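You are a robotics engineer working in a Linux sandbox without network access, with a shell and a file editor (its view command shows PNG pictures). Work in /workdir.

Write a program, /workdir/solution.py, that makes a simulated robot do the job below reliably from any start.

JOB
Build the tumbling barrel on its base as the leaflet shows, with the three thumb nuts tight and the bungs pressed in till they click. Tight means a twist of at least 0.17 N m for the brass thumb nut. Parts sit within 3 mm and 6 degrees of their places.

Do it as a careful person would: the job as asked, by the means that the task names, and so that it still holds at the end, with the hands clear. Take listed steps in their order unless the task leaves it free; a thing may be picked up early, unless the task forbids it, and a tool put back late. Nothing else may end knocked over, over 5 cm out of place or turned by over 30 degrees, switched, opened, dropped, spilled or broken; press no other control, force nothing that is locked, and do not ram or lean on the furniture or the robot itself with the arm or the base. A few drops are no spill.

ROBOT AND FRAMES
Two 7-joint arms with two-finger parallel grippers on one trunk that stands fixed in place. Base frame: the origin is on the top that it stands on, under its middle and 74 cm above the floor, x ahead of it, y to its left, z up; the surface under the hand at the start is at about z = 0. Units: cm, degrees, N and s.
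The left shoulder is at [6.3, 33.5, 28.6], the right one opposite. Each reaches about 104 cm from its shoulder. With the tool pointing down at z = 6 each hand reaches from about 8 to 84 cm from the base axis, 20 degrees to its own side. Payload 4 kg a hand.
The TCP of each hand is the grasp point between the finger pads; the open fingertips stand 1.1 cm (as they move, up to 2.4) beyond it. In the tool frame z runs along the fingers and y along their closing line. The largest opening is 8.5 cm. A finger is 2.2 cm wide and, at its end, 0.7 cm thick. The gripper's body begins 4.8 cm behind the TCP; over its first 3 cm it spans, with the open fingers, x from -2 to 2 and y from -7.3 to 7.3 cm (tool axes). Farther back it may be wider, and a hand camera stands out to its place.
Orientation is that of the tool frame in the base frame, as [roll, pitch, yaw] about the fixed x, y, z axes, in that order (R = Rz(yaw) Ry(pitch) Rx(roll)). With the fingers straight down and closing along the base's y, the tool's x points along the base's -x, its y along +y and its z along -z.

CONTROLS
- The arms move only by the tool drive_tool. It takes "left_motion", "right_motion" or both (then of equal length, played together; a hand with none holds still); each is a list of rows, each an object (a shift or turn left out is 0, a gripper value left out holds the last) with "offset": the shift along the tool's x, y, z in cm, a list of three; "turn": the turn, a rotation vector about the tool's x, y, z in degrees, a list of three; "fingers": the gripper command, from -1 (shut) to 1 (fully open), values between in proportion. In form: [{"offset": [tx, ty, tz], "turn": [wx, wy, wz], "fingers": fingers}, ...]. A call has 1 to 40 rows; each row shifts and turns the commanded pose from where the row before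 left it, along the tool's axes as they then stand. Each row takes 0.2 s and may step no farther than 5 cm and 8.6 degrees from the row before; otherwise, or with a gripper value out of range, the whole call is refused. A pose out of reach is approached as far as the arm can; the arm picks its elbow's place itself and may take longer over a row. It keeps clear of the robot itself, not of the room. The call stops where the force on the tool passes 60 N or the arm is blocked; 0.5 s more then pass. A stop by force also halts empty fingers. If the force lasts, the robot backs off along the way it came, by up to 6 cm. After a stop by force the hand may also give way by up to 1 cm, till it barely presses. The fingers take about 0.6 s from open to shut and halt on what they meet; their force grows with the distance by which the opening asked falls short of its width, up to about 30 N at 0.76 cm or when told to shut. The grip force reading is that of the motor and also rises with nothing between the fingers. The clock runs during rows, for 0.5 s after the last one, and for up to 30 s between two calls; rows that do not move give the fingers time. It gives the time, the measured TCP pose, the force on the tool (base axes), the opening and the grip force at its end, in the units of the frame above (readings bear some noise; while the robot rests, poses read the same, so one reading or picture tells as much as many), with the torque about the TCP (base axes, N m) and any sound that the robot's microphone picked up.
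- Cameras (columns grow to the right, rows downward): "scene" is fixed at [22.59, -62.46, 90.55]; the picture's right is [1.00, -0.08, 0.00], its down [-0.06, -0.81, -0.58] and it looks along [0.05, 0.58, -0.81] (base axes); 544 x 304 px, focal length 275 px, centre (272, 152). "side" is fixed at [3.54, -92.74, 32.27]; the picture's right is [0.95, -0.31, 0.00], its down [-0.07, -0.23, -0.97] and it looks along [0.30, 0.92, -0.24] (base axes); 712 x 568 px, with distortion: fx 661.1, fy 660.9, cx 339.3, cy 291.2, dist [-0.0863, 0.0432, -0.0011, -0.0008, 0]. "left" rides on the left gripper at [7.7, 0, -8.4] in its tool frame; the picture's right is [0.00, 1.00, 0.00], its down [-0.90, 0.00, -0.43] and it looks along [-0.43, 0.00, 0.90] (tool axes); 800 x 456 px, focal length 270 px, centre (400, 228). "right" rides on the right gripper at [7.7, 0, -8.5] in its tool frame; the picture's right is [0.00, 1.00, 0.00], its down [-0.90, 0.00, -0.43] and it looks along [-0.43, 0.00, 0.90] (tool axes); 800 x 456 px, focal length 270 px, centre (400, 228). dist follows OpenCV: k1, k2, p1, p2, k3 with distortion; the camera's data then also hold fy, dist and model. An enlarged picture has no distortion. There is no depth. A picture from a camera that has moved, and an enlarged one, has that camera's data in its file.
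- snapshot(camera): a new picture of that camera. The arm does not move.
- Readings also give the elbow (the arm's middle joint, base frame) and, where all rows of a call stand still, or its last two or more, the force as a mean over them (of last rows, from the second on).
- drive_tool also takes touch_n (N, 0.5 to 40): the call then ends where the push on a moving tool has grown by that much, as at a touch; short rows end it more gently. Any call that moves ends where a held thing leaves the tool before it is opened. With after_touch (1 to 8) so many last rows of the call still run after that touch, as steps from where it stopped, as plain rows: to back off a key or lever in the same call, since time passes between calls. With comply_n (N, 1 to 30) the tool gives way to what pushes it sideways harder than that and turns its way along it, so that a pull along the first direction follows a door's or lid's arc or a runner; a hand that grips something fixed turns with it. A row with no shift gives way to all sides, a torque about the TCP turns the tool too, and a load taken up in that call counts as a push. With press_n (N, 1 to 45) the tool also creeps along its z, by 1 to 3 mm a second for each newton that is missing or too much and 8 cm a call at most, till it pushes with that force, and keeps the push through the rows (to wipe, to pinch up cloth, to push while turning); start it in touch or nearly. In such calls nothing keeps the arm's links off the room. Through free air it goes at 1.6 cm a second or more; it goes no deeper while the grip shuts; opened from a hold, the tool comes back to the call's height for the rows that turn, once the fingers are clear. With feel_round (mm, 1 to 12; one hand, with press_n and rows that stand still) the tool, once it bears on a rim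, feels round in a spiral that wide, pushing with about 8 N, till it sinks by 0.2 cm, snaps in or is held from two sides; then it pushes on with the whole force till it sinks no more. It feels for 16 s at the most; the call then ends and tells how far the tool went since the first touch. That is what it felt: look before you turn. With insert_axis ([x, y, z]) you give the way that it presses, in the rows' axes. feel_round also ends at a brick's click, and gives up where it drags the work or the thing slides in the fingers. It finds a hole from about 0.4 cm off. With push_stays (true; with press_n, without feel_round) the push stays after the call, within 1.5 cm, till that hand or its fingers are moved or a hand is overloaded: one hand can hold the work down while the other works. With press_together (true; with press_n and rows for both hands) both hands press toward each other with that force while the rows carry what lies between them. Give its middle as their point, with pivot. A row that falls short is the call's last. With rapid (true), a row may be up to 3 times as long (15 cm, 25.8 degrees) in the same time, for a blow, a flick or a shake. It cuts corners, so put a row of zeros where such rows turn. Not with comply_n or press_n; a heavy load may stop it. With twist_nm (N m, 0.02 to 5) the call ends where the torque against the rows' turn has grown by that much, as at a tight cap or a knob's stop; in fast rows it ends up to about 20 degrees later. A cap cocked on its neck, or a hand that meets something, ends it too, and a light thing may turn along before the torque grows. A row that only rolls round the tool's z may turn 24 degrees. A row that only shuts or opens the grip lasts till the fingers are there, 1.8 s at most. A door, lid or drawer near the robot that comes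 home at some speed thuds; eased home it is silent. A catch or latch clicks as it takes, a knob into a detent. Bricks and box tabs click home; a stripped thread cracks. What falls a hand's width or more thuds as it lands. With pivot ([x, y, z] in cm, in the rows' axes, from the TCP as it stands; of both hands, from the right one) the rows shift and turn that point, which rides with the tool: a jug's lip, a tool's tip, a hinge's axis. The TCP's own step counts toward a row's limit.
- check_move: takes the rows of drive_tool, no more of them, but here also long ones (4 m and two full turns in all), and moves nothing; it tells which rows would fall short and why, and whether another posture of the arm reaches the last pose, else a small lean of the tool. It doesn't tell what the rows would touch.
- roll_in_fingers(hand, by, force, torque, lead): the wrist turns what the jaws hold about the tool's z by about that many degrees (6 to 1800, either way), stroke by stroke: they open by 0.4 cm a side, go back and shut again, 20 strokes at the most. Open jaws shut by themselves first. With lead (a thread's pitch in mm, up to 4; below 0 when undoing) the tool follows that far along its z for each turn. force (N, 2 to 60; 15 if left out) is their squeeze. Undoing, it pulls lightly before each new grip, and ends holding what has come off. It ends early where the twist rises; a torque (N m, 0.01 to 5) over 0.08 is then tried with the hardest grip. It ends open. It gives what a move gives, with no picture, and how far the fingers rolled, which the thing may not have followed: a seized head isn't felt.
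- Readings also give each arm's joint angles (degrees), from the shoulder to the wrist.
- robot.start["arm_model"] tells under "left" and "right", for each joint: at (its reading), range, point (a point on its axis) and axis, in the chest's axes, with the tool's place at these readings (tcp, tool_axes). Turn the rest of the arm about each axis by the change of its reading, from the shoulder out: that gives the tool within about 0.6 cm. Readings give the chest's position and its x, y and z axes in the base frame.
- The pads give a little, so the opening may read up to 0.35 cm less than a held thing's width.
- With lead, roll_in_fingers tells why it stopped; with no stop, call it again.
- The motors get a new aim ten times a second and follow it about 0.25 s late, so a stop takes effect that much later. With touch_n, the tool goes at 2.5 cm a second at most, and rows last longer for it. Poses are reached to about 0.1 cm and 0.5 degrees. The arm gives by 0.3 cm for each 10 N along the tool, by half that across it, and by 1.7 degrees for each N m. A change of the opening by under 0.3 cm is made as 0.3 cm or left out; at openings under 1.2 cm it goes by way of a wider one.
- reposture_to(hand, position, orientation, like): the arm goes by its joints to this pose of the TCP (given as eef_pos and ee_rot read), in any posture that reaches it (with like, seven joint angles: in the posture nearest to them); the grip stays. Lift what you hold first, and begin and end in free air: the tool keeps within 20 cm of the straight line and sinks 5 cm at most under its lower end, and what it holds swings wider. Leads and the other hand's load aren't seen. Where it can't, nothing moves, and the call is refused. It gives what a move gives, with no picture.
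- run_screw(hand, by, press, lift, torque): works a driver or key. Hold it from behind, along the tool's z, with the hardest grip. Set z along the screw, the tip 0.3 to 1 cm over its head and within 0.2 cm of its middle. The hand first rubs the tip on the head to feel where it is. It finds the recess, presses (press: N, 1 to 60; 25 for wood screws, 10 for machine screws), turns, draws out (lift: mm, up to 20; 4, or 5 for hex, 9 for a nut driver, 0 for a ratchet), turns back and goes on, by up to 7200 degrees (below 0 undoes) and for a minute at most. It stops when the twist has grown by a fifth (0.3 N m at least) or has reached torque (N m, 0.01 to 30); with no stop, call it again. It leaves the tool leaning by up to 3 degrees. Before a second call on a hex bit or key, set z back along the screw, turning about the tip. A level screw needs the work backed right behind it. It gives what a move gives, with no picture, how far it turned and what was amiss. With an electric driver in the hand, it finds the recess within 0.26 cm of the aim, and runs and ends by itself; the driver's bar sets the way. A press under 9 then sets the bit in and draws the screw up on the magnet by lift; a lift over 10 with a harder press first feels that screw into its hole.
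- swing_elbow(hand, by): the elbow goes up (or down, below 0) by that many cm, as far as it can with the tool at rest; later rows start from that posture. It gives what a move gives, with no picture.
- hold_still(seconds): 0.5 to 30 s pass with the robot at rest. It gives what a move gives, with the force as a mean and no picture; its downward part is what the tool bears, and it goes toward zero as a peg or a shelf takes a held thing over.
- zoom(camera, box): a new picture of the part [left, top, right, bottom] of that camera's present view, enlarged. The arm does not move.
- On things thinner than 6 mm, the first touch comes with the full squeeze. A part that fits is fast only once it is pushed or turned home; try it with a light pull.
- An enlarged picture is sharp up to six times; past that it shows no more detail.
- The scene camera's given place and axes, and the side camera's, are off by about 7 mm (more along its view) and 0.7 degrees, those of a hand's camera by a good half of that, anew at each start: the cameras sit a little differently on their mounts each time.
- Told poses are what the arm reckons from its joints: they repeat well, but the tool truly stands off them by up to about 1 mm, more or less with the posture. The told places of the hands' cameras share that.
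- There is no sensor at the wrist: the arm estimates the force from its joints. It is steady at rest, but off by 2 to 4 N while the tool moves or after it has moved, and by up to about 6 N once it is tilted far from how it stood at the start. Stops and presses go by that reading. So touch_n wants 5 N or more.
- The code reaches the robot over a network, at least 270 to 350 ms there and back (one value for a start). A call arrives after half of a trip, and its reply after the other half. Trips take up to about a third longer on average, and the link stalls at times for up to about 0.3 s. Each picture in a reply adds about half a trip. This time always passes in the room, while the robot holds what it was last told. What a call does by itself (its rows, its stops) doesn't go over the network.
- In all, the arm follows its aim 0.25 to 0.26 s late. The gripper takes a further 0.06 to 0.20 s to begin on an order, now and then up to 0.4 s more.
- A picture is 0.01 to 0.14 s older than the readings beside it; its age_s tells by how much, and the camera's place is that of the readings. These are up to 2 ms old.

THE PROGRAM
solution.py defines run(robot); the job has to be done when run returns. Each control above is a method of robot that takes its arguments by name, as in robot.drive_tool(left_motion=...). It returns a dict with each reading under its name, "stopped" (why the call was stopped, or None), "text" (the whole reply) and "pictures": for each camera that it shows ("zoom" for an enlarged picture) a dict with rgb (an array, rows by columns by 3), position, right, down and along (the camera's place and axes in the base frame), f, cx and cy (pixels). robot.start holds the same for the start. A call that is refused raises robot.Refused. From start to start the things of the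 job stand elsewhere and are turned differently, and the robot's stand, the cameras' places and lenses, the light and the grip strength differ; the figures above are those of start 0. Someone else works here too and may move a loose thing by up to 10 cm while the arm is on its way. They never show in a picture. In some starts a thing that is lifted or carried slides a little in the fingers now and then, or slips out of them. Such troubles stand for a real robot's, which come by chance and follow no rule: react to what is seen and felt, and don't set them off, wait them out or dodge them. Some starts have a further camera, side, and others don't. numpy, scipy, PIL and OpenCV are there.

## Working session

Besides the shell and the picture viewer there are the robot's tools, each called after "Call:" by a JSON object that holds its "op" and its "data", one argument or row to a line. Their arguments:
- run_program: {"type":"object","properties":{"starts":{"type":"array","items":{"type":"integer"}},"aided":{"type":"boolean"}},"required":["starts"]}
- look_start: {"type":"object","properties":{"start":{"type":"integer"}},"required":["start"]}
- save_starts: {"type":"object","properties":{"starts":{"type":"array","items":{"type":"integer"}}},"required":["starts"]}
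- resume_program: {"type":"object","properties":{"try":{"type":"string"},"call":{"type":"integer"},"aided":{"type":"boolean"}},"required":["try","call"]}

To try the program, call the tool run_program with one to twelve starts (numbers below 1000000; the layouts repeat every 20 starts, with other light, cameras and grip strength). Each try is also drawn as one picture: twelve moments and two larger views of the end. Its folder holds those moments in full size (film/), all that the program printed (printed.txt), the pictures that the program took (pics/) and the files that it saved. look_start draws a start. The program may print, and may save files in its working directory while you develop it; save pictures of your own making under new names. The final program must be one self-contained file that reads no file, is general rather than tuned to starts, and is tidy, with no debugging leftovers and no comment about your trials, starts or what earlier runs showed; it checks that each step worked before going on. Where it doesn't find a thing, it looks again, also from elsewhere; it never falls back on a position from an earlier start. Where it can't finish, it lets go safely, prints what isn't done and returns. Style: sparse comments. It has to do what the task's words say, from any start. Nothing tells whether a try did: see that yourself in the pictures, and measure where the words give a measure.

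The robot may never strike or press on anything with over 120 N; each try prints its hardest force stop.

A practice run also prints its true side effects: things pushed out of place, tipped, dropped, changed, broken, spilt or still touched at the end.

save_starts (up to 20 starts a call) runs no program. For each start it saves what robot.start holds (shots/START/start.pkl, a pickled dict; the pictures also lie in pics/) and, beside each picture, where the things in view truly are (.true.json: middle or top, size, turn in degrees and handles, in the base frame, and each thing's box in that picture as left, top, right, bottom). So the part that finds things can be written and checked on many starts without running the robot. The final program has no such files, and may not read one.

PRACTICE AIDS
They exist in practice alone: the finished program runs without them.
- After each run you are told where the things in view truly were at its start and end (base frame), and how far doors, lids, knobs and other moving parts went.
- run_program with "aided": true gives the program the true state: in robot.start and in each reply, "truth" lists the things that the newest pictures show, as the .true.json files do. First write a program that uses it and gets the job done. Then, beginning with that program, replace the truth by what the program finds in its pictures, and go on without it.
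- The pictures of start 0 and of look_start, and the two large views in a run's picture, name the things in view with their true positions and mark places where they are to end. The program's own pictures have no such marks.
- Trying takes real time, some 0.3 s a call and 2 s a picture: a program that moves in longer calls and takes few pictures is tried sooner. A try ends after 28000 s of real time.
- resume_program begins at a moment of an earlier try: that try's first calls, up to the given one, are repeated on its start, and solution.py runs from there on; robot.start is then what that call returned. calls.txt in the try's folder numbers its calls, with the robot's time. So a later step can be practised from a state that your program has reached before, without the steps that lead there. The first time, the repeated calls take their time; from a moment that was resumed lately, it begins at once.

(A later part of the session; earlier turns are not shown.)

```bash
cd /workdir; sed -n 1,330p dev/src/e_job.py
```

```text
# ---------------------------------------------------------------- the job

CARRY = 17.8
PITCHES = (0, 10, -10, 15, -15, 20, -20, 25, -25, 30, -30)
STILL = (0.35, 0.35, 0.03, 0.3, 0.3, 1.5)
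SNUG = (0.5, 0.5, 0.4, 3, 3, 6)
NUDGES = [(0, 0), (0, 0), (0.12, 0), (-0.12, 0), (0, 0.12), (0, -0.12), (0.25, 0), (-0.25, 0)]


def circle(point, radius):
    return np.array([point + radius * unit(angle) for angle in range(0, 360, 30)])


class Job:
    def __init__(self, robot):
        self.arms = [Arm(robot, 'right'), Arm(robot, 'left')]
        self.arm, self.able = self.arms[0], []
        self.fixed = [Thing(COLUMN, raised(shift(*point), 0)) for point in (UP, *(arm.shoulder for arm in self.arms))]
        self.built, self.loose, self.failed, self.offset = [], [], [], np.zeros(2)

    @property
    def things(self):
        return self.fixed + self.built + self.loose

    def missing(self, kind):
        return sum(len(places) for other, places in STEPS if other is kind) - sum(thing.kind is kind for thing in self.things)

    def filled(self, kind, place):
        return any(part.kind is kind and apart(part.T, self.base.T @ place) < 1 for part in self.built)

    # ------------------------------------------------------------ moving

    def clearance(self, points, skip=None):
        return min(thing.distance(points) for thing in self.things if thing is not skip)

    def cost(self, arm, T, opening, part=None, lift=0.0, least=0.05, limit=np.inf):
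        """How awkward and how tight it is to bring the hand down to T from lift above it; infinite over the limit."""
        points = apply(T, hand_points(opening))
        if points[:, 2].min() < 0.03:
            return np.inf
        strain = max(arm.strain(T), arm.strain(shift(z=lift) @ T))
        if strain >= limit or part and part.distance(points) < 0.03:
            return np.inf
        clear = self.clearance(points, part)
        tried = sum(np.linalg.norm((T - other) * [3, 3, 3, 1]) < 1 for other in self.failed)
        return strain + 2 * max(0, 1.2 - clear) + 2 * tried if clear > least else np.inf

    def route(self, T, opening=0.0):
        """The lowest clear way to above T, or None."""
        arm = self.arm
        points, cramped = hand_points(max(arm.opening, opening)), arm.strain(arm.aim) == np.inf
        load = apply(arm.load.T, arm.load.kind.edges[::3, :3]) if arm.load else points[:0]
        for room, height, bulge in product((1.8, 0.7, 0.1), np.arange(min(arm.aim[2, 3], T[2, 3], 46), 48, 2), (0, -7, 7, -14)):
            way = arm.way(T, height, bulge)
            easy = [arm.strain(P) < np.inf for P in way[1:]]
            if all(easy) or cramped and easy[-1] and easy == sorted(easy):
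                path = np.array([np.r_[apply(P, points), apply(P, load) - 1.2 * UP] for P in way])
                path = np.linspace(path[:-1], path[1:], 3).reshape(-1, 3)
                if path[:, 2].min() > room and all(thing.distance(path) > room for thing in self.things):
                    return way
        return None

    def move(self, T, opening=None):
        """Takes the hand to T; with a load, it stays above T at the height of the way."""
        way = self.route(T, opening or 0.0)
        if not way:
            raise Setback('there is no clear way')
        self.arm.go(*way, way[-1] if self.arm.load else T, opening=opening)

    def rise(self):
        """Straight up and out of the work; there the arm may untwist."""
        arm = self.arm
        if arm.aim[2, 3] < 20:
            arm.drive([shift(z=2) @ arm.aim], step=1)
            arm.drive([raised(arm.aim, 22)])
        if arm.twisted() and not arm.load:
            arm.drive([raised(arm.aim, max(arm.aim[2, 3], 27))])
            arm.reposture()

    def park(self):
        self.move(self.arm.home)
        if self.arm.twisted():
            self.arm.reposture()

    def use(self, arm):
        if arm is not self.arm:
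            self.park()
            self.arm = arm

    # ------------------------------------------------------------ finding things

    def survey(self, reach):
        for self.arm in self.arms:
            self.arm.go(raised(self.arm.aim, max(self.arm.aim[2, 3], 32)))
        self.park()
        views = []
        for arm in self.arms:
            self.use(arm)
            for azimuth in np.array([-35, 0, 40]) * np.sign(arm.shoulder[1]):
                self.move(shift(*(arm.shoulder + reach * unit(azimuth) + 13 * UP)) @ down(azimuth / 2, 8), 0.0)
                self.rise()
                views.append(arm.picture())
            (base, met), (rack, also) = sweep(BASE_TOPS, views, range(0, 120, 4)), sweep(RACK_TOPS, views, range(0, 360, 3))
            if met > 0.4 and also > 0.2:
                break
        else:
            raise Setback('the base and the rack are not to be seen')
        self.base = Thing(BASE, max((base @ rz(angle) for angle in BASE.turns), key=lambda T: T[:, 1] @ rack[:, 1]))
        self.built = [self.base]
        self.furnish(rack)
        self.able = [arm for arm in self.arms if apart(self.base.T, shift(*arm.shoulder)) < 74 and self.calibrate(arm)]
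        self.furnish(self.measure_rack())
        guesses = [(shift(y=y) @ self.leaflet.T, (2, 3, 0.05, 0.2, 0.5, 5), 0) for y in (-4, 0, 4)]
        self.leaflet.T, _ = best_fit(LEAFLET, guesses, views, [], placed(self.leaflet.T[:3, 3], self.station))
        for view in views:
            if view.arm in self.able:
                self.notice(view)

    def furnish(self, rack):
        self.rack, self.station = Thing(RACK, rack), rack @ shift(y=-18)
        self.leaflet = Thing(LEAFLET, self.station @ shift(15.5, 1) @ rx(90))
        self.fixed[3:] = [self.rack, self.leaflet, Thing(FITTINGS, self.station)]
        self.loose = [Thing(kind, rack @ T) for kind, T in STOCK]

    def calibrate(self, arm):
        self.use(arm)
        radial, views = self.base.T[:3, 3] - arm.shoulder, []
        azimuth, radius = heading(radial), norm(radial[:2])
        above = shift(*(self.base.T[:3, 3] + 22 * UP + (np.clip(radius, 33, 60) - radius) * unit(azimuth)))
        rim = np.r_[circle(self.base.at(0), 10.5), circle(self.base.at(0), 12)]
        for wrist, aside in ((90, 6), (0, -9), (0, 9), (-90, -6), (-45, 0), (45, 0)):
            self.move(above @ down(azimuth + wrist) @ shift(y=aside), WIDE)
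            views.append(arm.picture(rim))
            if len(views) >= 4 and calibrate(arm, views, self.base, self.things):
                arm.wood = np.median(np.concatenate([view.hues_at(rim[view.shows(rim, self.things)]) for view in views]), 0)
                return True
        return False

    def measure_rack(self):
        views, stocked = [], Thing(STOCKED, self.rack.T)
        for view in islice(self.look_round(apply(self.rack.T, [0, 7, 11]), stocked.corners(), 14), 5):
            views.append(view)
            if len(views) > 1:
                T, share = fit(stocked, views, (2, 2, 0.05, 0.1, 0.1, 4), pivot=stocked.T @ shift(y=7))
                if share > 0.45:
                    return T
        raise Setback('the rack is not to be made out')

    def look_round(self, point, frame, distance):
        """Views of a point from ever new sides, the easiest first; frame is what they are to show."""
        stands, sides = [], []
        for arm, yaw, pitch, more in product(self.able, range(0, 360, 30), (0, -20, 20, -40, 40), (0, 7, 14)):
            T = shift(*point) @ down(yaw, pitch) @ shift(z=-distance - more)
            stands.append((arm.strain(T) + abs(pitch) / 12 + more / 4 + 5 * (arm is not self.arm), arm, T))
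        for cost, arm, T in sorted(stands, key=lambda stand: stand[0]):
            eye = (T @ MOUNT)[:3, 3]
            side = (eye - point) / norm(eye - point)
            if (cost < np.inf and all(side @ other < 0.9 for other in sides) and self.cost(arm, T, WIDE, least=2) < np.inf
                    and not any(thing.hides(eye, np.array([point]))[0] for thing in self.things if thing.distance([point]) > 0)):
                with suppress(Setback):
                    self.use(arm)
                    self.move(T, WIDE)
                    sides.append(side)
                    yield arm.picture(frame)

    def sightings(self, kind, view):
        """Where patches of a kind's colour and size lie on the bench or on the barrel."""
        others, points = [thing for thing in self.things if thing in self.built or not thing.kind.hues], []
        for pixel, area in view.patches(kind):
            point = view.cast(pixel, 11.8 + kind.height / 2)
            if len(self.built) < 14 or norm((point - self.base.at())[:2]) > 9.7:
                point = view.cast(pixel, 0.2 + kind.height / 2)
            seen, on_bench = apply(inverse(view.camera), point), apply(inverse(self.station), point)[:2]
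            area *= seen[2] ** 3 / norm(seen) / view.f ** 2 / (np.pi * kind.radius ** 2)
            if (0.3 < area < 1.8 and np.all((on_bench > BENCH[0]) & (on_bench < BENCH[1]))
                    and view.shows(point[None], [thing for thing in others if thing.kind not in (RACK, BASE)])[0]):
                points.append(point)
        return points

    def notice(self, view, known=None):
        """Brings the list of the coloured parts up to date."""
        for kind in (PLATE, NUT, BUNG):
            points = self.sightings(kind, view)
            for part in [part for part in self.loose if part.kind is kind and part is not known]:
                others = [thing for thing in self.things if thing.kind is not kind]
                if all(norm(point - part.at()) > kind.radius for point in points) and view.shows(part.corners()[::9], others).all():
                    self.loose.remove(part)
            for point in points:
                if all(norm(part.at() - point) > 1.6 * kind.radius for part in self.things if part.kind is kind):
                    self.loose.append(Thing(kind, shift(*(point - (0.2 + kind.height / 2) * UP))))

    def is_new(self, part):
        return all(thing.distance([part.at()]) > -0.05 for thing in self.things if thing.kind is part.kind)

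    def search(self, kind, point):
        """Looks round a point for parts that aren't accounted for, and gives those it finds."""
        known, views = list(self.loose), []
        for view in islice(self.look_round(point, np.r_[circle(point * [1, 1, 0], 17), [point]], 20), 4):
            views.append(view)
            self.notice(view)
            if kind.hues and any(part.kind is kind and part not in known for part in self.loose):
                break
        if not kind.hues and len(views) > 1:
            homes = [self.rack.T @ T for other, T in STOCK if other is kind]
            homes += [self.base.T @ T for other, places in STEPS if other is kind for T in places]
            guesses = [(T, SNUG, 0) for T in pick_out(kind, views, self.things)] + [(T, STILL, 0) for T in homes]
            T, share = best_fit(kind, [guess for guess in guesses if self.is_new(Thing(kind, guess[0]))], views, self.things)
            if share > 0.4:
                self.loose.append(Thing(kind, T))
        for part in [part for part in self.loose if part.kind is kind and part not in known]:
            if part in self.loose and self.examine(part):
                yield part

    def comb(self, kind, point):
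        """Searches ever farther from a point while parts of a kind are missing."""
        cells = [apply(self.station, [x, y, 4]) for x, y in product((-24, 0, 24), (-48, -24, 0, 22, 40))]
        for cell in [point, *sorted(cells, key=lambda cell: norm(cell - point))]:
            if self.missing(kind) > 0:
                yield from self.search(kind, cell)

    def examine(self, part):
        """Finds how a loose part lies from close views; False if it isn't there."""
        kind, views = part.kind, []
        self.loose.remove(part)
        around = np.r_[part.corners(), circle(part.at(), kind.radius + 2)]
        top = np.r_[part.at()[:2], around[:, 2].max() - 1]
        for view in islice(self.look_round(top, around, 8 + max(kind.radius, kind.height / 2)), 4):
            views.append(view)
            for guesses in self.guesses(part, views) if len(views) > 1 else ():
                T, share = best_fit(kind, guesses, views, self.things)
                if share > 0.6 - 0.03 * len(views) and self.is_new(Thing(kind, T)):
                    part.T, part.doubted = T, False
                    part.square_up()
                    self.loose.append(part)
                    self.notice(self.arm.picture(), part)
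                    return True
        return False

    def guesses(self, part, views):
        """Lists of poses that a part may have, the likelier list first."""
        kind, half, same = part.kind, shift(z=-part.kind.height / 2), [(part.T, SNUG, 0.02)]
        if not kind.hues:
            yield same + [(part.T, (1.2, 1.2, 0.5, 6, 6, 15), 0.05)]
            return
        point = crossing(kind, views, part.at())
        if point is None:
            return
        if kind is PLATE:
            yield same + [(shift(*point[:2]) @ rz(yaw), (1.5, 1.5, 0.05, 0.3, 0.3, 12), 0) for yaw in range(0, 120, 20)]
            yield [(shift(*point) @ turn(12 * unit(side)) @ rz(yaw) @ half, (1.5, 1.5, 1.5, 10, 10, 22), 0)
                   for side, yaw in product(range(0, 360, 60), (0, 40, 80))]
            return
        yield same + [(shift(*point) @ rx(flip) @ half, (0.45, 0.45, 0.5, tilt, tilt, 0.1), tilt / 400)
                      for flip, tilt in product((0, 180), (0.2, 22))]
        yield [(shift(*point) @ turn(tilt * unit(side)) @ half, (0.35, 0.35, 0.35, 14, 14, 0.1), 0)
               for tilt, side in product((20, 40, 62, 90, 112, 158), range(0, 360, 30))]

    def parts(self, kind, goal):
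        """Loose parts of a kind, each known to be there: one that fell, then the listed ones, then any on the bench."""
        dropped, self.arm.dropped = self.arm.dropped, None
        if dropped:
            yield from (part for part in self.comb(dropped.kind, np.r_[dropped.at()[:2], 4]) if part.kind is kind)

        def urgency(part):
            plan = self.plan(part, goal)
            return not part.doubted, not plan, plan and round(lean(plan[1]))

        for part in sorted((part for part in self.loose if part.kind is kind), key=urgency):
            if part in self.loose:
                if not (part.doubted or kind.hues) or self.examine(part):
                    yield part
                else:
                    yield from self.comb(kind, part.at())
        yield from self.comb(kind, self.base.at())

    # ------------------------------------------------------------ taking parts

    def easiest_turn(self, arm, kind, G, goal, part=None):
        """The cost and the angle of the turn about the goal that best suits a hand at the pose G on the part."""
        best, mouth = (np.inf, 0), apply(goal, [kind.entry * UP])
        for angle in kind.turns:
            T = goal @ rz(angle) @ G
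            extra = (kind is NUT) * abs(arm.polar(T)[3] - 80) / 20
            extra += 1.5 * any(other.hides((T @ MOUNT)[:3, 3], mouth)[0] for other in self.built if other.kind is AXLE)
            best = min(best, (extra + self.cost(arm, T, kind.width + 0.6, part, CARRY - goal[2, 3], limit=best[0] - extra), angle))
        return best

    def plan(self, part, goal):
        """The easiest way to take an upright part to the goal: the arm and its pose on the part, or None."""
        kind, best, plan = part.kind, np.inf if lean(part.T) < 5 else 0, None
        for pitch, arm, yaw in product((0,) if kind in (NUT, BUNG) else PITCHES, self.able, kind.yaws):
            cost, G = abs(pitch) / 5 + 3.5 * (arm is not self.arm), kind.grasp(yaw, pitch)
            if cost < best:
                pick, angle = min((self.cost(arm, part.T @ rz(a) @ G, kind.width + 1.5, part, CARRY), a) for a in kind.turns)
                if cost + pick < best and (total := cost + pick + self.easiest_turn(arm, kind, G, goal, part)[0]) < best:
                    best, plan = total, (arm, rz(angle) @ G)
        return plan

    def take(self, part, arm, G, width, slack=1.5, lift=2.5):
        """Grips a part with the hand at the pose G on it, and lifts it a little."""
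        self.use(arm)
        self.failed.append(part.T @ G)
        part.doubted, tips = True, (part.T @ G @ shift(z=TIP))[2, 3]
        self.move(shift(z=part.corners()[:, 2].max() + 2.5 - tips) @ part.T @ G, min(width + slack, WIDE))
        free = True
        for left in range(3, -1, -1):
            view = arm.picture(part.corners())
            T, share = fit(part, [view], STILL, self.things, shift(*part.T[:3, 3]))
            if share < 0.33:
                raise Setback('it has moved')
            part.T = T
            miss = inverse(view.tool) @ T @ G
            if norm(miss[:3, 3]) < (0.12 if free and left else 0.3):
                break
            if not (free and left):
                raise Setback('the fingers met something')
            free = arm.step(T @ G, view, touch_n=10)
        arm.grip(0.0)
        if abs(arm.opening - width) > 0.3:
            arm.grip(min(width + slack, WIDE))
            raise Setback('the grip failed')
        self.loose.remove(part)
        arm.holds = [shift(x=miss[0, 3], z=miss[2, 3]) @ inverse(G)]
        arm.load = Thing(part.kind, arm.holds[0])
        arm.go(shift(z=lift) @ arm.aim, step=0.8)
        self.failed.pop()

    def fetch(self, kind, place):
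```

```bash
cd /workdir; sed -n 330,620p dev/src/e_job.py
```

```text
    def fetch(self, kind, place):
        """Takes a part so that it can go to its place, or brings one a step nearer to that."""
        goal, stuck = self.base.T @ place, None
        for part in self.parts(kind, goal):
            if part.is_at(goal) and kind not in (NUT, BUNG):
                self.loose.remove(part)
                return self.built.append(part)
            if plan := self.plan(part, goal):
                if kind in (NUT, BUNG) and apart(part.T, goal) < 0.4:
                    self.take(part, *plan, kind.width, lift=0)
                    return self.fasten(place) and self.check(kind, place)
                return self.take(part, *plan, kind.width)
            if self.restage(part, goal):
                return None
            stuck = stuck or part
        if not stuck:
            raise Trouble(f'no {kind.name} is to be found')
        for part in sorted(self.loose, key=lambda part: norm(part.at() - stuck.at())):
            if part is not stuck and norm(part.at() - stuck.at()) < 15 and self.restage(part):
                return None
        raise Trouble(f'no {kind.name} is within reach')

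    def spots(self, part, goal=None):
        """Free places on the bench, the handiest first; from each the part could go to the goal."""
        kind, found, spots = part.kind, [], []
        for x, y in product(range(-28, 30, 4), range(-50, 40, 4)):
            T = self.station @ shift(x, y)
            area = np.concatenate([circle(T[:3, 3], r) for r in np.linspace(0, kind.radius + 1.5 + kind.height / 5, 4)])
            strain = min(arm.strain(T @ kind.grasp(heading(T[:3, 3] - arm.shoulder), 0)) + 3 * (arm is not self.arm) for arm in self.able)
            if strain < np.inf and T[0, 3] > 14 and self.clearance(area, part) > 2:
                found.append((strain + apart(T, part.T) / 15, T))
        for _, T in sorted(found, key=lambda spot: spot[0]):
            if len(spots) < 7 and all(apart(T, other) > 7 for other in spots) and (goal is None or self.plan(Thing(kind, T), goal)):
                spots.append(T)
        return spots

    def landings(self, arm, part, G, width, rest, spots, limit=np.inf):
        """The cost and the pose of each way, the easiest first, to put a part down in the attitude rest."""
        goals = [(rank / 5 + arm.strain(spot @ rz(yaw) @ rest @ G), spot @ rz(yaw) @ rest)
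                 for (rank, spot), yaw in product(enumerate(spots), range(0, 360, 30))]
        for cost, goal in sorted(goals, key=lambda goal: goal[0]):
            if (cost < limit and self.cost(arm, goal @ G, min(width + 0.8, WIDE), Thing(part.kind, goal), 10) < cost + 3
                    and self.clearance(apply(goal, part.kind.corners), part) > 1):
                yield cost, goal

    def pinches(self, part):
        """Ways to pinch a part as it lies and to turn it about the fingers' closing line, the plainest first:
        cost, the hand's turn on the part, the width, the part's attitude when it is put down."""
        found = []
        for (yaw, width), spin, angle in product(part.kind.holds.items(), part.kind.turns, range(0, 360, 15)):
            R = rz(spin + yaw) @ ry(angle)
            pitch, slant = 180 - lean(part.T @ R), abs((part.T @ R)[2, 1])
            if pitch < 62 and slant < 0.5:
                found += [((pitch / 29) ** 2 + 10 * slant + cost, R, width, rest) for cost, rest in part.kind.rests(R)]
        return sorted(found, key=lambda pinch: pinch[0])

    def restage(self, part, goal=None):
        """Puts a part where it can be taken anew: upright if that can be done in one go, else on its side."""
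        kind, spots, best, plan = part.kind, self.spots(part, goal), np.inf, None
        for (cost, R, width, rest), arm, station in product(self.pinches(part), self.able, kind.stations):
            cost += 3 * (arm is not self.arm)
            if cost >= best:
                continue
            F = part.T @ shift(z=station) @ R
            for depth in (1.2, 0.8, 0.55, 0.33, 0.18, 0.0)[:6 if kind is VANE or kind is STAVE and part.T[2, 1] > 0 else 4]:
                T = shift(z=abs(F[2, 2]) + 0.8 * abs(F[2, 0]) - depth) @ F @ shift(z=1 - tip(width))
                pick = cost + 1.2 - depth + self.cost(arm, T, min(width + 1.1, WIDE), part, 12, limit=best - cost)
                if pick < best:
                    G = inverse(part.T) @ T
                    for rest_cost, _ in islice(self.landings(arm, part, G, width, rest, spots, best - pick), 1):
                        best, plan = pick + rest_cost, (arm, G, width)
                    break
        if plan:
            self.take(part, *plan, 1.1)
            self.put_down(spots)
        return plan

    def put_down(self, spots):
        arm, G = self.arm, inverse(self.arm.holds[0])
        for _, rest in sorted(arm.load.kind.rests(G), key=lambda rest: rest[0]):
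            for _, goal in islice(self.landings(arm, arm.load, G, arm.opening, rest, spots), 12):
                if self.route(shift(z=2) @ goal @ G):
                    self.move(shift(z=2) @ goal @ G)
                    for height in (0.8, -0.5):
                        view = arm.picture(arm.held().corners())
                        self.fit_load(view)
                        free = arm.step(shift(z=height) @ goal @ inverse(arm.load.T), view, touch_n=6)
                    if free:
                        arm.drive([shift(z=-3) @ arm.aim], step=0.3, touch_n=6)
                    self.loose.append(self.let_go())
                    return self.rise()
        raise Setback('there is no room to put it down')

    def let_go(self):
        arm = self.arm
        part, arm.load = arm.held(), None
        arm.grip(min(arm.opening + 0.7, WIDE))
        part.doubted = True
        return part

    # ------------------------------------------------------------ mounting parts

    def fit_load(self, view):
        """Finds how the part lies in the fingers: as before, or slid down, or swung too."""
        arm, size = self.arm, self.arm.load.kind.height / 10
        pivot = placed(apply(view.tool, UP), rz(heading(view.tool[:3, 1]) - 90))
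        guesses = [(view.tool @ T, (0.1 * size, 0.06, 0.1 * size, 0.3, 0.7, 0.3), 0) for T in arm.holds]
        corners, last = arm.held(view).corners(), view.tool @ arm.holds[-1]
        if arm.load.kind.hues or view.shows(corners[corners[:, 2] < corners[:, 2].min() + 1], self.things).any():
            guesses += [(shift(z=-1.2 * size ** 0.5) @ last, (0.1 * size, 0.06, 1.3 * size ** 0.5, 0.3, 0.7, 0.3), 0.05),
                        (shift(z=-0.4) @ last, (0.25 * size, 0.06, 1.3 * size ** 0.5, 0.3, 6 / size ** 0.5, 0.3), 0.1)]
        T, share = best_fit(arm.load.kind, guesses, [view], self.things, pivot)
        if share > 0.4:
            arm.load.T = inverse(view.tool) @ T
            if all(np.linalg.norm((arm.load.T - other) * [5, 5, 5, 1]) > 0.3 for other in arm.holds):
                arm.holds[1:] = [arm.load.T]

    def follow_base(self, view, others=(), reach=0):
        """Keeps track of the base, which stands loose, by itself or by the plate on it."""
        anchor = next((part for part in self.built if part.kind is PLATE), self.base)
        guesses = [(anchor.T, (0.25, 0.25, 0.02, 0.05, 0.05, 0.5), 0)]
        guesses += [(shift(x, y) @ anchor.T, (1.5, 1.5, 0.02, 0.05, 0.05, 8 + reach), 0.12)
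                    for x, y in product(range(-reach, reach + 1, 3), repeat=2)]
        T, share = best_fit(anchor.kind, guesses, [view], [*(thing for thing in self.things if thing is not anchor), *others])
        if share > 0.45:
            change = raised(shift(*T[:3, 3]) @ rz(heading(T[:, 0])), anchor.T[2, 3]) @ inverse(anchor.T)
            for part in self.built:
                part.T = change @ part.T
        self.base.doubted = 0 < share < 0.35

    def watch(self, place):
        """Looks at the held part and its place. Returns the view and the pose that the part is to reach."""
        arm, kind = self.arm, self.arm.load.kind
        view = arm.picture(np.r_[arm.held().corners(), circle((self.base.T @ place)[:3, 3], 5)])
        self.fit_load(view)
        if kind is not PLATE:
            self.follow_base(view, [arm.held(view)])
        goal = self.base.T @ place
        if kind in (TUBE, NUT):
            rod = Thing(ROD, raised(goal, 0))
            T, share = fit(rod, [view], (0.25, 0.25, 0.01, 0.01, 0.01, 0.1), [arm.held(view), *self.built[1:]])
            if share > 0.5:
                self.offset = T[:2, 3] - rod.T[:2, 3]
        return view, shift(*self.offset) @ goal

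    def insert(self, place):
        arm, kind = self.arm, self.arm.load.kind
        cost, angle = self.easiest_turn(arm, kind, inverse(arm.holds[0]), self.base.T @ place)
        if cost == np.inf or abs(arm.opening - kind.width) > 0.3 or kind in (NUT, BUNG) and lean(arm.load.T) < 170:
            return self.put_down(self.spots(arm.held(), self.base.T @ place))
        place, self.offset = place @ rz(angle), np.zeros(2)
        goal = self.base.T @ place
        self.failed.append(goal @ inverse(arm.holds[0]))
        aside = shift(*(0.8 * (kind in (VANE, STAVE)) * unit(heading(goal[:3, 3] - self.base.T[:3, 3]))))
        self.move(aside @ shift(z=kind.entry + 3) @ goal @ inverse(arm.load.T))
        view, goal = self.watch(place)
        if self.base.doubted and kind is not PLATE:
            arm.go(raised(arm.aim, max(arm.aim[2, 3], 30)))
            self.follow_base(arm.picture(), [arm.held()], 12)
            raise Setback('the base has moved')
        if arm.held(view).T[2, 3] > goal[2, 3] + kind.entry + 6:
            arm.step(aside @ shift(z=kind.entry + 3) @ goal @ inverse(arm.load.T), view, touch_n=10)
            view, goal = self.watch(place)
        for nudge in NUDGES:
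            for _ in range(3):
                free = arm.step(shift(z=kind.entry + 0.6) @ goal @ inverse(arm.load.T), view, touch_n=10)
                view, goal = self.watch(place)
                if free and abs(arm.held(view).T[2, 3] - goal[2, 3] - kind.entry - 0.6) < 0.4:
                    break
            T = shift(*(arm.T[:3, :2] @ nudge)[:2], -0.6) @ goal @ inverse(arm.load.T)
            if arm.step(T, view, touch_n=6 if kind in (NUT, BUNG) else 10):
                arm.drive([shift(z=-3) @ arm.aim], step=0.3, touch_n=8)
            if self.fasten(place) if kind in (NUT, BUNG) else self.settle(place):
                return self.check(kind, place)
            view, goal = self.watch(place)
        raise Setback('it does not go in')

    def settle(self, place):
        """Lets go of a part that bears on its seat; one that sticks on the way there is worked home first."""
        arm, kind = self.arm, self.arm.load.kind
        for radius in (0.1, 0.2, 0.2, None):
            view, goal = self.watch(place)
            short = arm.held(view).T[2, 3] - goal[2, 3]
            if short < (0.55 if kind is not PLATE else 0.25 if radius != 0.1 else -1):
                return self.let_go()
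            if short > kind.entry - 0.3 or not radius:
                return None
            arm.wiggle(radius)

    def fasten(self, place):
        """Presses in the bung or screws on the nut that bears on its place."""
        arm, goal = self.arm, self.base.T @ place
        if arm.load.kind is BUNG:
            arm.feel_in(25)
            return ('snap' in arm.reply.get('heard', '') or arm.held().T[2, 3] < goal[2, 3] + 0.15) and self.let_go()
        arm.feel_in(8)
        start, arm.load = shift(*arm.held().T[:3, 3]) @ down(heading(arm.aim[:, 0])), None
        for angle in (300, 900, 900, 900, 900):
            if arm.roll(angle):
                return True
            arm.go(*arm.way(raised(start, min(arm.T[2, 3], goal[2, 3] + NUT.grasp(0, 0)[2, 3] + 0.45)), 0))
        arm.dropped = Thing(NUT, goal)
        raise Setback('it does not get tight')

    def check(self, kind, place):
        """Looks at a part that was let go at its place."""
        arm, part = self.arm, Thing(kind, self.base.T @ place)
        arm.drive([shift(z=2) @ arm.aim], step=1)
        arm.drive([shift(z=kind.height - kind.level) @ arm.aim], step=3)
        view = arm.picture(np.r_[part.corners(), circle(part.at(0), 5)])
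        if kind is not PLATE:
            self.follow_base(view, [part])
        goal = part.T = self.base.T @ place
        tilt = kind.height / 8
        part.T, share = fit(part, [view], (0.2, 0.2, 0.05, tilt, tilt, 1), self.things, goal)
        self.rise()
        self.loose.append(part)
        if not (share > 0.5 and part.is_at(goal) or self.examine(part) and part.is_at(goal)):
            self.arm.dropped = None if part in self.loose else part
            raise Setback('it does not sit in its place')
        self.loose.remove(part)
        self.built.append(part)
        if kind is PLATE:
            self.base.T = raised(part.T @ inverse(place), 0)

    def mount(self, kind, place):
        self.failed, tries = [], 0
        for _ in range(24):
            try:
                tries = tries + 1 if self.arm.load else 0
                if not self.arm.load:
                    self.fetch(kind, place)
                elif tries > 3 or self.arm.load.kind is not kind:
                    self.put_down(self.spots(self.arm.held()))
                else:
                    self.insert(place)
            except Setback as setback:
                print(f'{kind.name}: {setback}')
                with suppress(Setback):
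                    self.rise()
            if self.filled(kind, place):
                return
        raise Trouble(f'a {kind.name} could not be mounted')

    def build(self):
        for reach in (40, 50, 34):
            try:
                self.survey(reach)
                break
            except Setback as setback:
                print(setback)
                self.built, self.able = [], []
        else:
            raise Trouble('the work is not to be found')
        for kind, places in STEPS:
            for place in places:
                self.mount(kind, place)

    def withdraw(self):
        if self.arm.load:
            with suppress(Setback):
                self.put_down(self.spots(self.arm.held()))
        if self.arm.load:
            with suppress(Setback):
                self.arm.drive([raised(self.arm.aim, 0)], step=0.5, touch_n=6)
                self.let_go()
        with suppress(Setback):
            self.rise()
            self.park()


def run(robot):
    job = Job(robot)
    try:
        job.build()
        print('The barrel is built.')
    except (Trouble, robot.Refused) as trouble:
        undone = [kind.name for kind, places in STEPS for place in places if not job.filled(kind, place)]
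        print(f'Stopped: {trouble}. Not mounted: {", ".join(undone)}.')
    job.withdraw()
```

```bash
cd /workdir; sed -n 28,56p dev/src/d_view.py; cat dev/dbg.py; cat dev/show.py; cat dev/data.py
```

```text
    def eye(self):
        return self.camera[:3, 3]

    def rays(self, pixels):
        rays = np.insert((pixels - self.centre) / self.f, 2, 1, -1) @ self.camera[:3, :3].T
        return rays / norm(rays)[..., None]

    def cast(self, pixel, z):
        """Where the ray through a pixel is at the height z."""
        ray = self.rays(pixel)
        return self.eye + ray * (z - self.eye[2]) / min(ray[2], -1e-3)

    def inside(self, pixels):
        return np.all((pixels > 4) & (pixels < self.size - 5), -1)

    def shows(self, points, things=()):
        shown = self.inside(self.project(points))
        for thing in [*self.fingers, *things]:
            shown[shown] = ~thing.hides(self.eye, points[shown])
        return shown

    def outline(self, thing, others=()):
        """The visible samples of a thing's edges and their directions, in its own frame."""
        edges, eye = thing.kind.edges, apply(inverse(thing.T), self.eye)
        one, other = (np.sum(edges[:, i:i + 3] * (eye - edges[:, :3]), 1) > 0 for i in (6, 9))
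        edges = edges[(one != other) | (one & (edges[:, 12] > 0))]
        edges = edges[self.shows(apply(thing.T, edges[:, :3]), {thing, *others})]
        return edges[:, :3], edges[:, 3:6]


import pickle as _pk, time as _time, traceback as _tb
np.set_printoptions(suppress=True, precision=2, linewidth=250)
_TRUTH, _CALLS, _TAG, _JOB = [None], [0], [''], [None]
def _wrap(robot):
    for name in ('drive_tool', 'reposture_to', 'roll_in_fingers', 'snapshot', 'zoom', 'hold_still'):
        def make(f, name):
            def g(**kw):
                r = f(**kw)
                _CALLS[0] += 1
                if 'truth' in r: _TRUTH[0] = r['truth']
                if 'clock' in r and name not in ('snapshot', 'zoom'):
                    h = kw.get('hand') or ('left' if 'left_motion' in kw else 'right')
                    extra = [l[:110] for l in r['text'].split('\n') if not l.startswith(('left_', 'right_', 'chest', 'clock', 'left joints', 'right joints', 'truth', 'head pan', 'stops so far'))]
                    opts = {k: v for k, v in kw.items() if k not in ('insert_axis', 'left_motion', 'right_motion', 'hand', 'position', 'orientation', 'like')}
                    _log('  #%d %.0f %s %s' % (_CALLS[0], r['clock'], h[0], name[:5]), len(kw.get(h + '_motion', [])), opts or '', np.array(r[h + '_eef_pos']), np.array(r[h + '_ee_rot']), 'F', np.array(r[h + '_ft_force']), 'op', r[h + '_opening'], 'q', np.round(r[h + '_joint angles']).astype(int), extra or '', r.get('stopped') or '')
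                return r
            return g
        setattr(robot, name, make(getattr(robot, name), name))
def _log(*a):
    with open('log.txt', 'a') as f: print(*a, file=f)
def _dump(name, d):
    with open(name, 'ab') as f: _pk.dump(d, f)
_vi = View.__init__
def _vinit(self, arm, picture):
    _vi(self, arm, picture)
    d = {k: v for k, v in picture.items() if k != 'rgb'}
    job = _JOB[0]
    d.update(png=cv2.imencode('.jpg', np.asarray(picture['rgb'])[:, :, ::-1], [cv2.IMWRITE_JPEG_QUALITY, 96, cv2.IMWRITE_JPEG_SAMPLING_FACTOR, cv2.IMWRITE_JPEG_SAMPLING_FACTOR_444])[1],
             hand=arm.name, opening=arm.opening, tag=_TAG[0], truth=_TRUTH[0], call=_CALLS[0], error=arm.error, T=arm.T, holds=list(arm.holds) if arm.load else None, load=(arm.load.kind.name, arm.load.T) if arm.load else None, wood=arm.wood,
             world={k: [(t.kind.name, t.T) for t in getattr(job, k)] for k in ('fixed', 'built', 'loose')} if job else None)
    self.call = _CALLS[0]
    _dump('views.pkl', d)
View.__init__ = _vinit
def _pose(T): return '%s yaw %.1f lean %.1f' % (T[:3, 3], heading(T[:, 0]), lean(T))
def _true(kind, T):
    if not _TRUTH[0]: return ''
    c = apply(T, [0, 0, kind.height / 2])
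    t = min((t for t in _TRUTH[0] if kind.name in t['name']), key=lambda t: norm(np.array(t['centre']) - c), default=None)
    return 'ERR %s tilt %s' % (c - t['centre'], t['tilt']) if t and norm(np.array(t['centre']) - c) < 4 else ''
_fit, _best, _depth = fit, best_fit, [0]
def fit(thing, views, spread, others=(), pivot=None):
    T, share = _fit(thing, views, spread, others, pivot)
    _dump('fits.pkl', dict(calls=[v.call for v in views], kind=thing.kind.name, T0=thing.T, spread=spread, T=T, share=share, pivot=pivot, tag=_TAG[0], errors=[v.arm.error for v in views],
                           others=[(o.kind.name, o.T) for o in others if o is not thing]))
    if _depth[0]: _SH.append(share)
    elif _TAG[0] != 'calibrate': _log('    fit', [v.call for v in views], _TAG[0], thing.kind.name, '%.2f' % share, _pose(T), 'moved', T[:3, 3] - thing.T[:3, 3], _true(thing.kind, T))
    return T, share
_SH = []
def best_fit(kind, guesses, views, others, pivot=None):
    _depth[0] += 1; _SH.clear()
    T, share = _best(kind, guesses, views, others, pivot)
    _depth[0] -= 1
    _log('    best', [v.call for v in views], _TAG[0], kind.name, '%.2f' % share, np.array(_SH[:8]), *([_pose(T), 'moved', T[:3, 3] - guesses[0][0][:3, 3], _true(kind, T)] if guesses else []))
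    return T, share
def _trace(name):
    f = getattr(Job, name)
    def g(self, *a, **k):
        old, _TAG[0], _JOB[0] = _TAG[0], name, self
        show = lambda x: x.name if isinstance(x, (Kind, Arm)) else x.kind.name + ' ' + _pose(x.T) if isinstance(x, Thing) else _pose(x) if isinstance(x, np.ndarray) and x.shape == (4, 4) else ''
        if name not in ('watch',): _log('>' if name != 'mount' else '=====', name, *map(show, a), 'cpu %.0f' % _time.process_time())
        try:
            r = f(self, *a, **k)
            if name == 'calibrate': _log('  error', self.arm.error[:3, 3], rotation(self.arm.error), 'base', _pose(self.base.T), self.arm.wood, r)
            if name in ('examine', 'restage'): _log('  ->', name, bool(r), 'cpu %.0f' % _time.process_time())
            if name == 'survey': _log('  loose', [(t.kind.name, t.T[:2, 3].round(1).tolist()) for t in self.loose[13:]])
            if name == 'watch': _log('  watch off', (r[0].tool @ self.arm.load.T)[:3, 3] - r[1][:3, 3], 'rot', rotation(r[0].tool @ self.arm.load.T @ inverse(r[1])))
            return r
        except (Setback, Trouble) as e:
            _log('!!!', name, type(e).__name__, e); raise
        finally:
            _TAG[0] = old
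    setattr(Job, name, g)
for _n in ('survey', 'calibrate', 'measure_rack', 'examine', 'take', 'restage', 'put_down', 'watch', 'insert', 'settle', 'fasten', 'check', 'mount', 'inspect', 'recover', 'right'):
    if hasattr(Job, _n): _trace(_n)
_search = Job.search
def _s(self, kind, points):
    _log('> search', kind.name, points, 'cpu %.0f' % _time.process_time()); _TAG[0] = 'search'
    yield from _search(self, kind, points)
Job.search = _s
_run = run
def run(robot):
    _wrap(robot)
    try:
        _run(robot)
    finally:
        if _TRUTH[0]: _log('ALL', [(t['name'][-5:], t['centre'], t['tilt']) for t in _TRUTH[0]])
"""show.py run out cols scale call... : the views of these calls with the best fits drawn"""
import sys; sys.path.insert(0,'/workdir/dev')
from data import *
run,out,cols,scale=sys.argv[1:5]; calls=[int(c) for c in sys.argv[5:] if c.isdigit()]; raw='raw' in sys.argv
S=module(); n=int(run.split('start')[1].split('_')[0]) if 'start' in run else int(run.split('_')[1]); A=arms(S,n); R={d['call']:d for d in recs(run) if d['call'] in calls}; F=fits(run); K=kinds(S); ims=[]
for c in calls:
    d=R[c]; v=view(S,A,d); A[d['hand']].error=d['error']; im=d['rgb'].copy(); best={}
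    for f in F:
        if c in f['calls'] and f['share']>best.get(f['kind'],{'share':-1})['share']: best[f['kind']]=f
    if not raw:
        for f,col in zip(best.values(),[(0,255,0),(255,0,255),(0,255,255),(255,255,0),(255,0,0)]*3):
            t=S.Thing(K[f['kind']],f['T']); im=draw(v,[t],things(S,f['others']),col,im)
    cv2.putText(im,str(c),(5,25),0,0.8,(255,255,255),2); ims.append(im)
grid(ims,int(cols),out,float(scale))
import pickle,glob,sys,numpy as np,cv2
sys.path.insert(0,'/workdir')
np.set_printoptions(suppress=True,precision=2,linewidth=200)
def recs(run):
    out=[]
    with open(glob.glob('/workdir/runs/'+run)[0]+'/views.pkl','rb') as f:
        while True:
            try: d=pickle.load(f)
            except EOFError: break
            d['rgb']=cv2.imdecode(d['png'],1)[:,:,::-1].copy(); out.append(d)
    return out
def module(*names):
    import types
    src=''.join(open(f).read() for f in sorted(glob.glob('/workdir/dev/src/*.py')))
    open('/workdir/tmp/_mod.py','w').write(src)
    m=types.ModuleType('m'); exec(compile(src,'/workdir/tmp/_mod.py','exec'),m.__dict__); return m
class Rb: pass
def arms(S,n=0):
    r=Rb(); r.start=pickle.load(open(f'/workdir/shots/{n%20}/start.pkl','rb'))
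    return {h:S.Arm(r,h) for h in ('left','right')}
def view(S,A,d):
    a=A[d['hand']]; a.opening=d['opening']; v=S.View(a,d); v.rec=d; return v
def grid(ims,cols,out,scale=1):
    ims=[cv2.resize(np.clip(i,0,255).astype(np.uint8),None,fx=scale,fy=scale,interpolation=cv2.INTER_AREA if scale<1 else cv2.INTER_CUBIC) for i in ims]
    h=max(i.shape[0] for i in ims); w=max(i.shape[1] for i in ims)
    M=np.zeros(((len(ims)+cols-1)//cols*h,cols*w,3),np.uint8)
    for k,i in enumerate(ims): M[k//cols*h:k//cols*h+i.shape[0],k%cols*w:k%cols*w+i.shape[1]]=i if i.ndim==3 else i[...,None]
    cv2.imwrite('/workdir/tmp/'+out,M[:,:,::-1])
LAY={0:(0,0),1:(5,-30),2:(0,-65),3:(0,-10),4:(0,-25),5:(5,0),6:(5,-10),7:(5,-20),8:(0,-10),9:(0,-25),10:(5,-5),11:(5,0),12:(5,-10),13:(5,10),14:(5,-20),15:(5,-10),16:(-5,-10),17:(5,-10),18:(0,-25),19:(5,-10)}
def trueB(n): return np.array([31.5+LAY[n%20][0],LAY[n%20][1],0.])
def draw(v,things,others=(),col=(0,255,0),im=None):
    im=np.clip(v.rgb,0,255).astype(np.uint8).copy() if im is None else im
    for t in things:
        p,d=v.outline(t,[o for o in others if o is not t])
        for x,y in v.project(p@t.T[:3,:3].T+t.T[:3,3]): cv2.circle(im,(int(x*16),int(y*16)),20,col,-1,cv2.LINE_AA,4)
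    return im
def kinds(S): return {k.name:k for k in vars(S).values() if isinstance(k,S.Kind)}
def things(S,l):
    K=kinds(S); return [S.Thing(K[n],T) for n,T in l]
def job_at(S,n,rec):
    r=Rb(); r.start=pickle.load(open(f'/workdir/shots/{n%20}/start.pkl','rb')); J=S.Job(r)
    for k in ('fixed','built','loose'): setattr(J,k,things(S,rec['world'][k]))
    J.base=J.built[0]; J.rack=next(t for t in J.fixed if t.kind is S.RACK); J.station=J.rack.T@S.shift(y=-18); J.arm=next(a for a in J.arms if a.name==rec['hand'])
    J.able=[a for a in J.arms if S.apart(J.base.T,S.shift(*a.shoulder))<74]
    J.arm.T=J.arm.aim=rec['T']; J.arm.error=rec['error']; J.arm.wood=rec['wood']; J.arm.opening=rec['opening']; J.arm.q=J.arm.joints(rec['T'])
    return J
def fits(run):
    out=[]
    with open(glob.glob('/workdir/runs/'+run)[0]+'/fits.pkl','rb') as f:
        while True:
            try: out.append(pickle.load(f))
            except EOFError: return out
```

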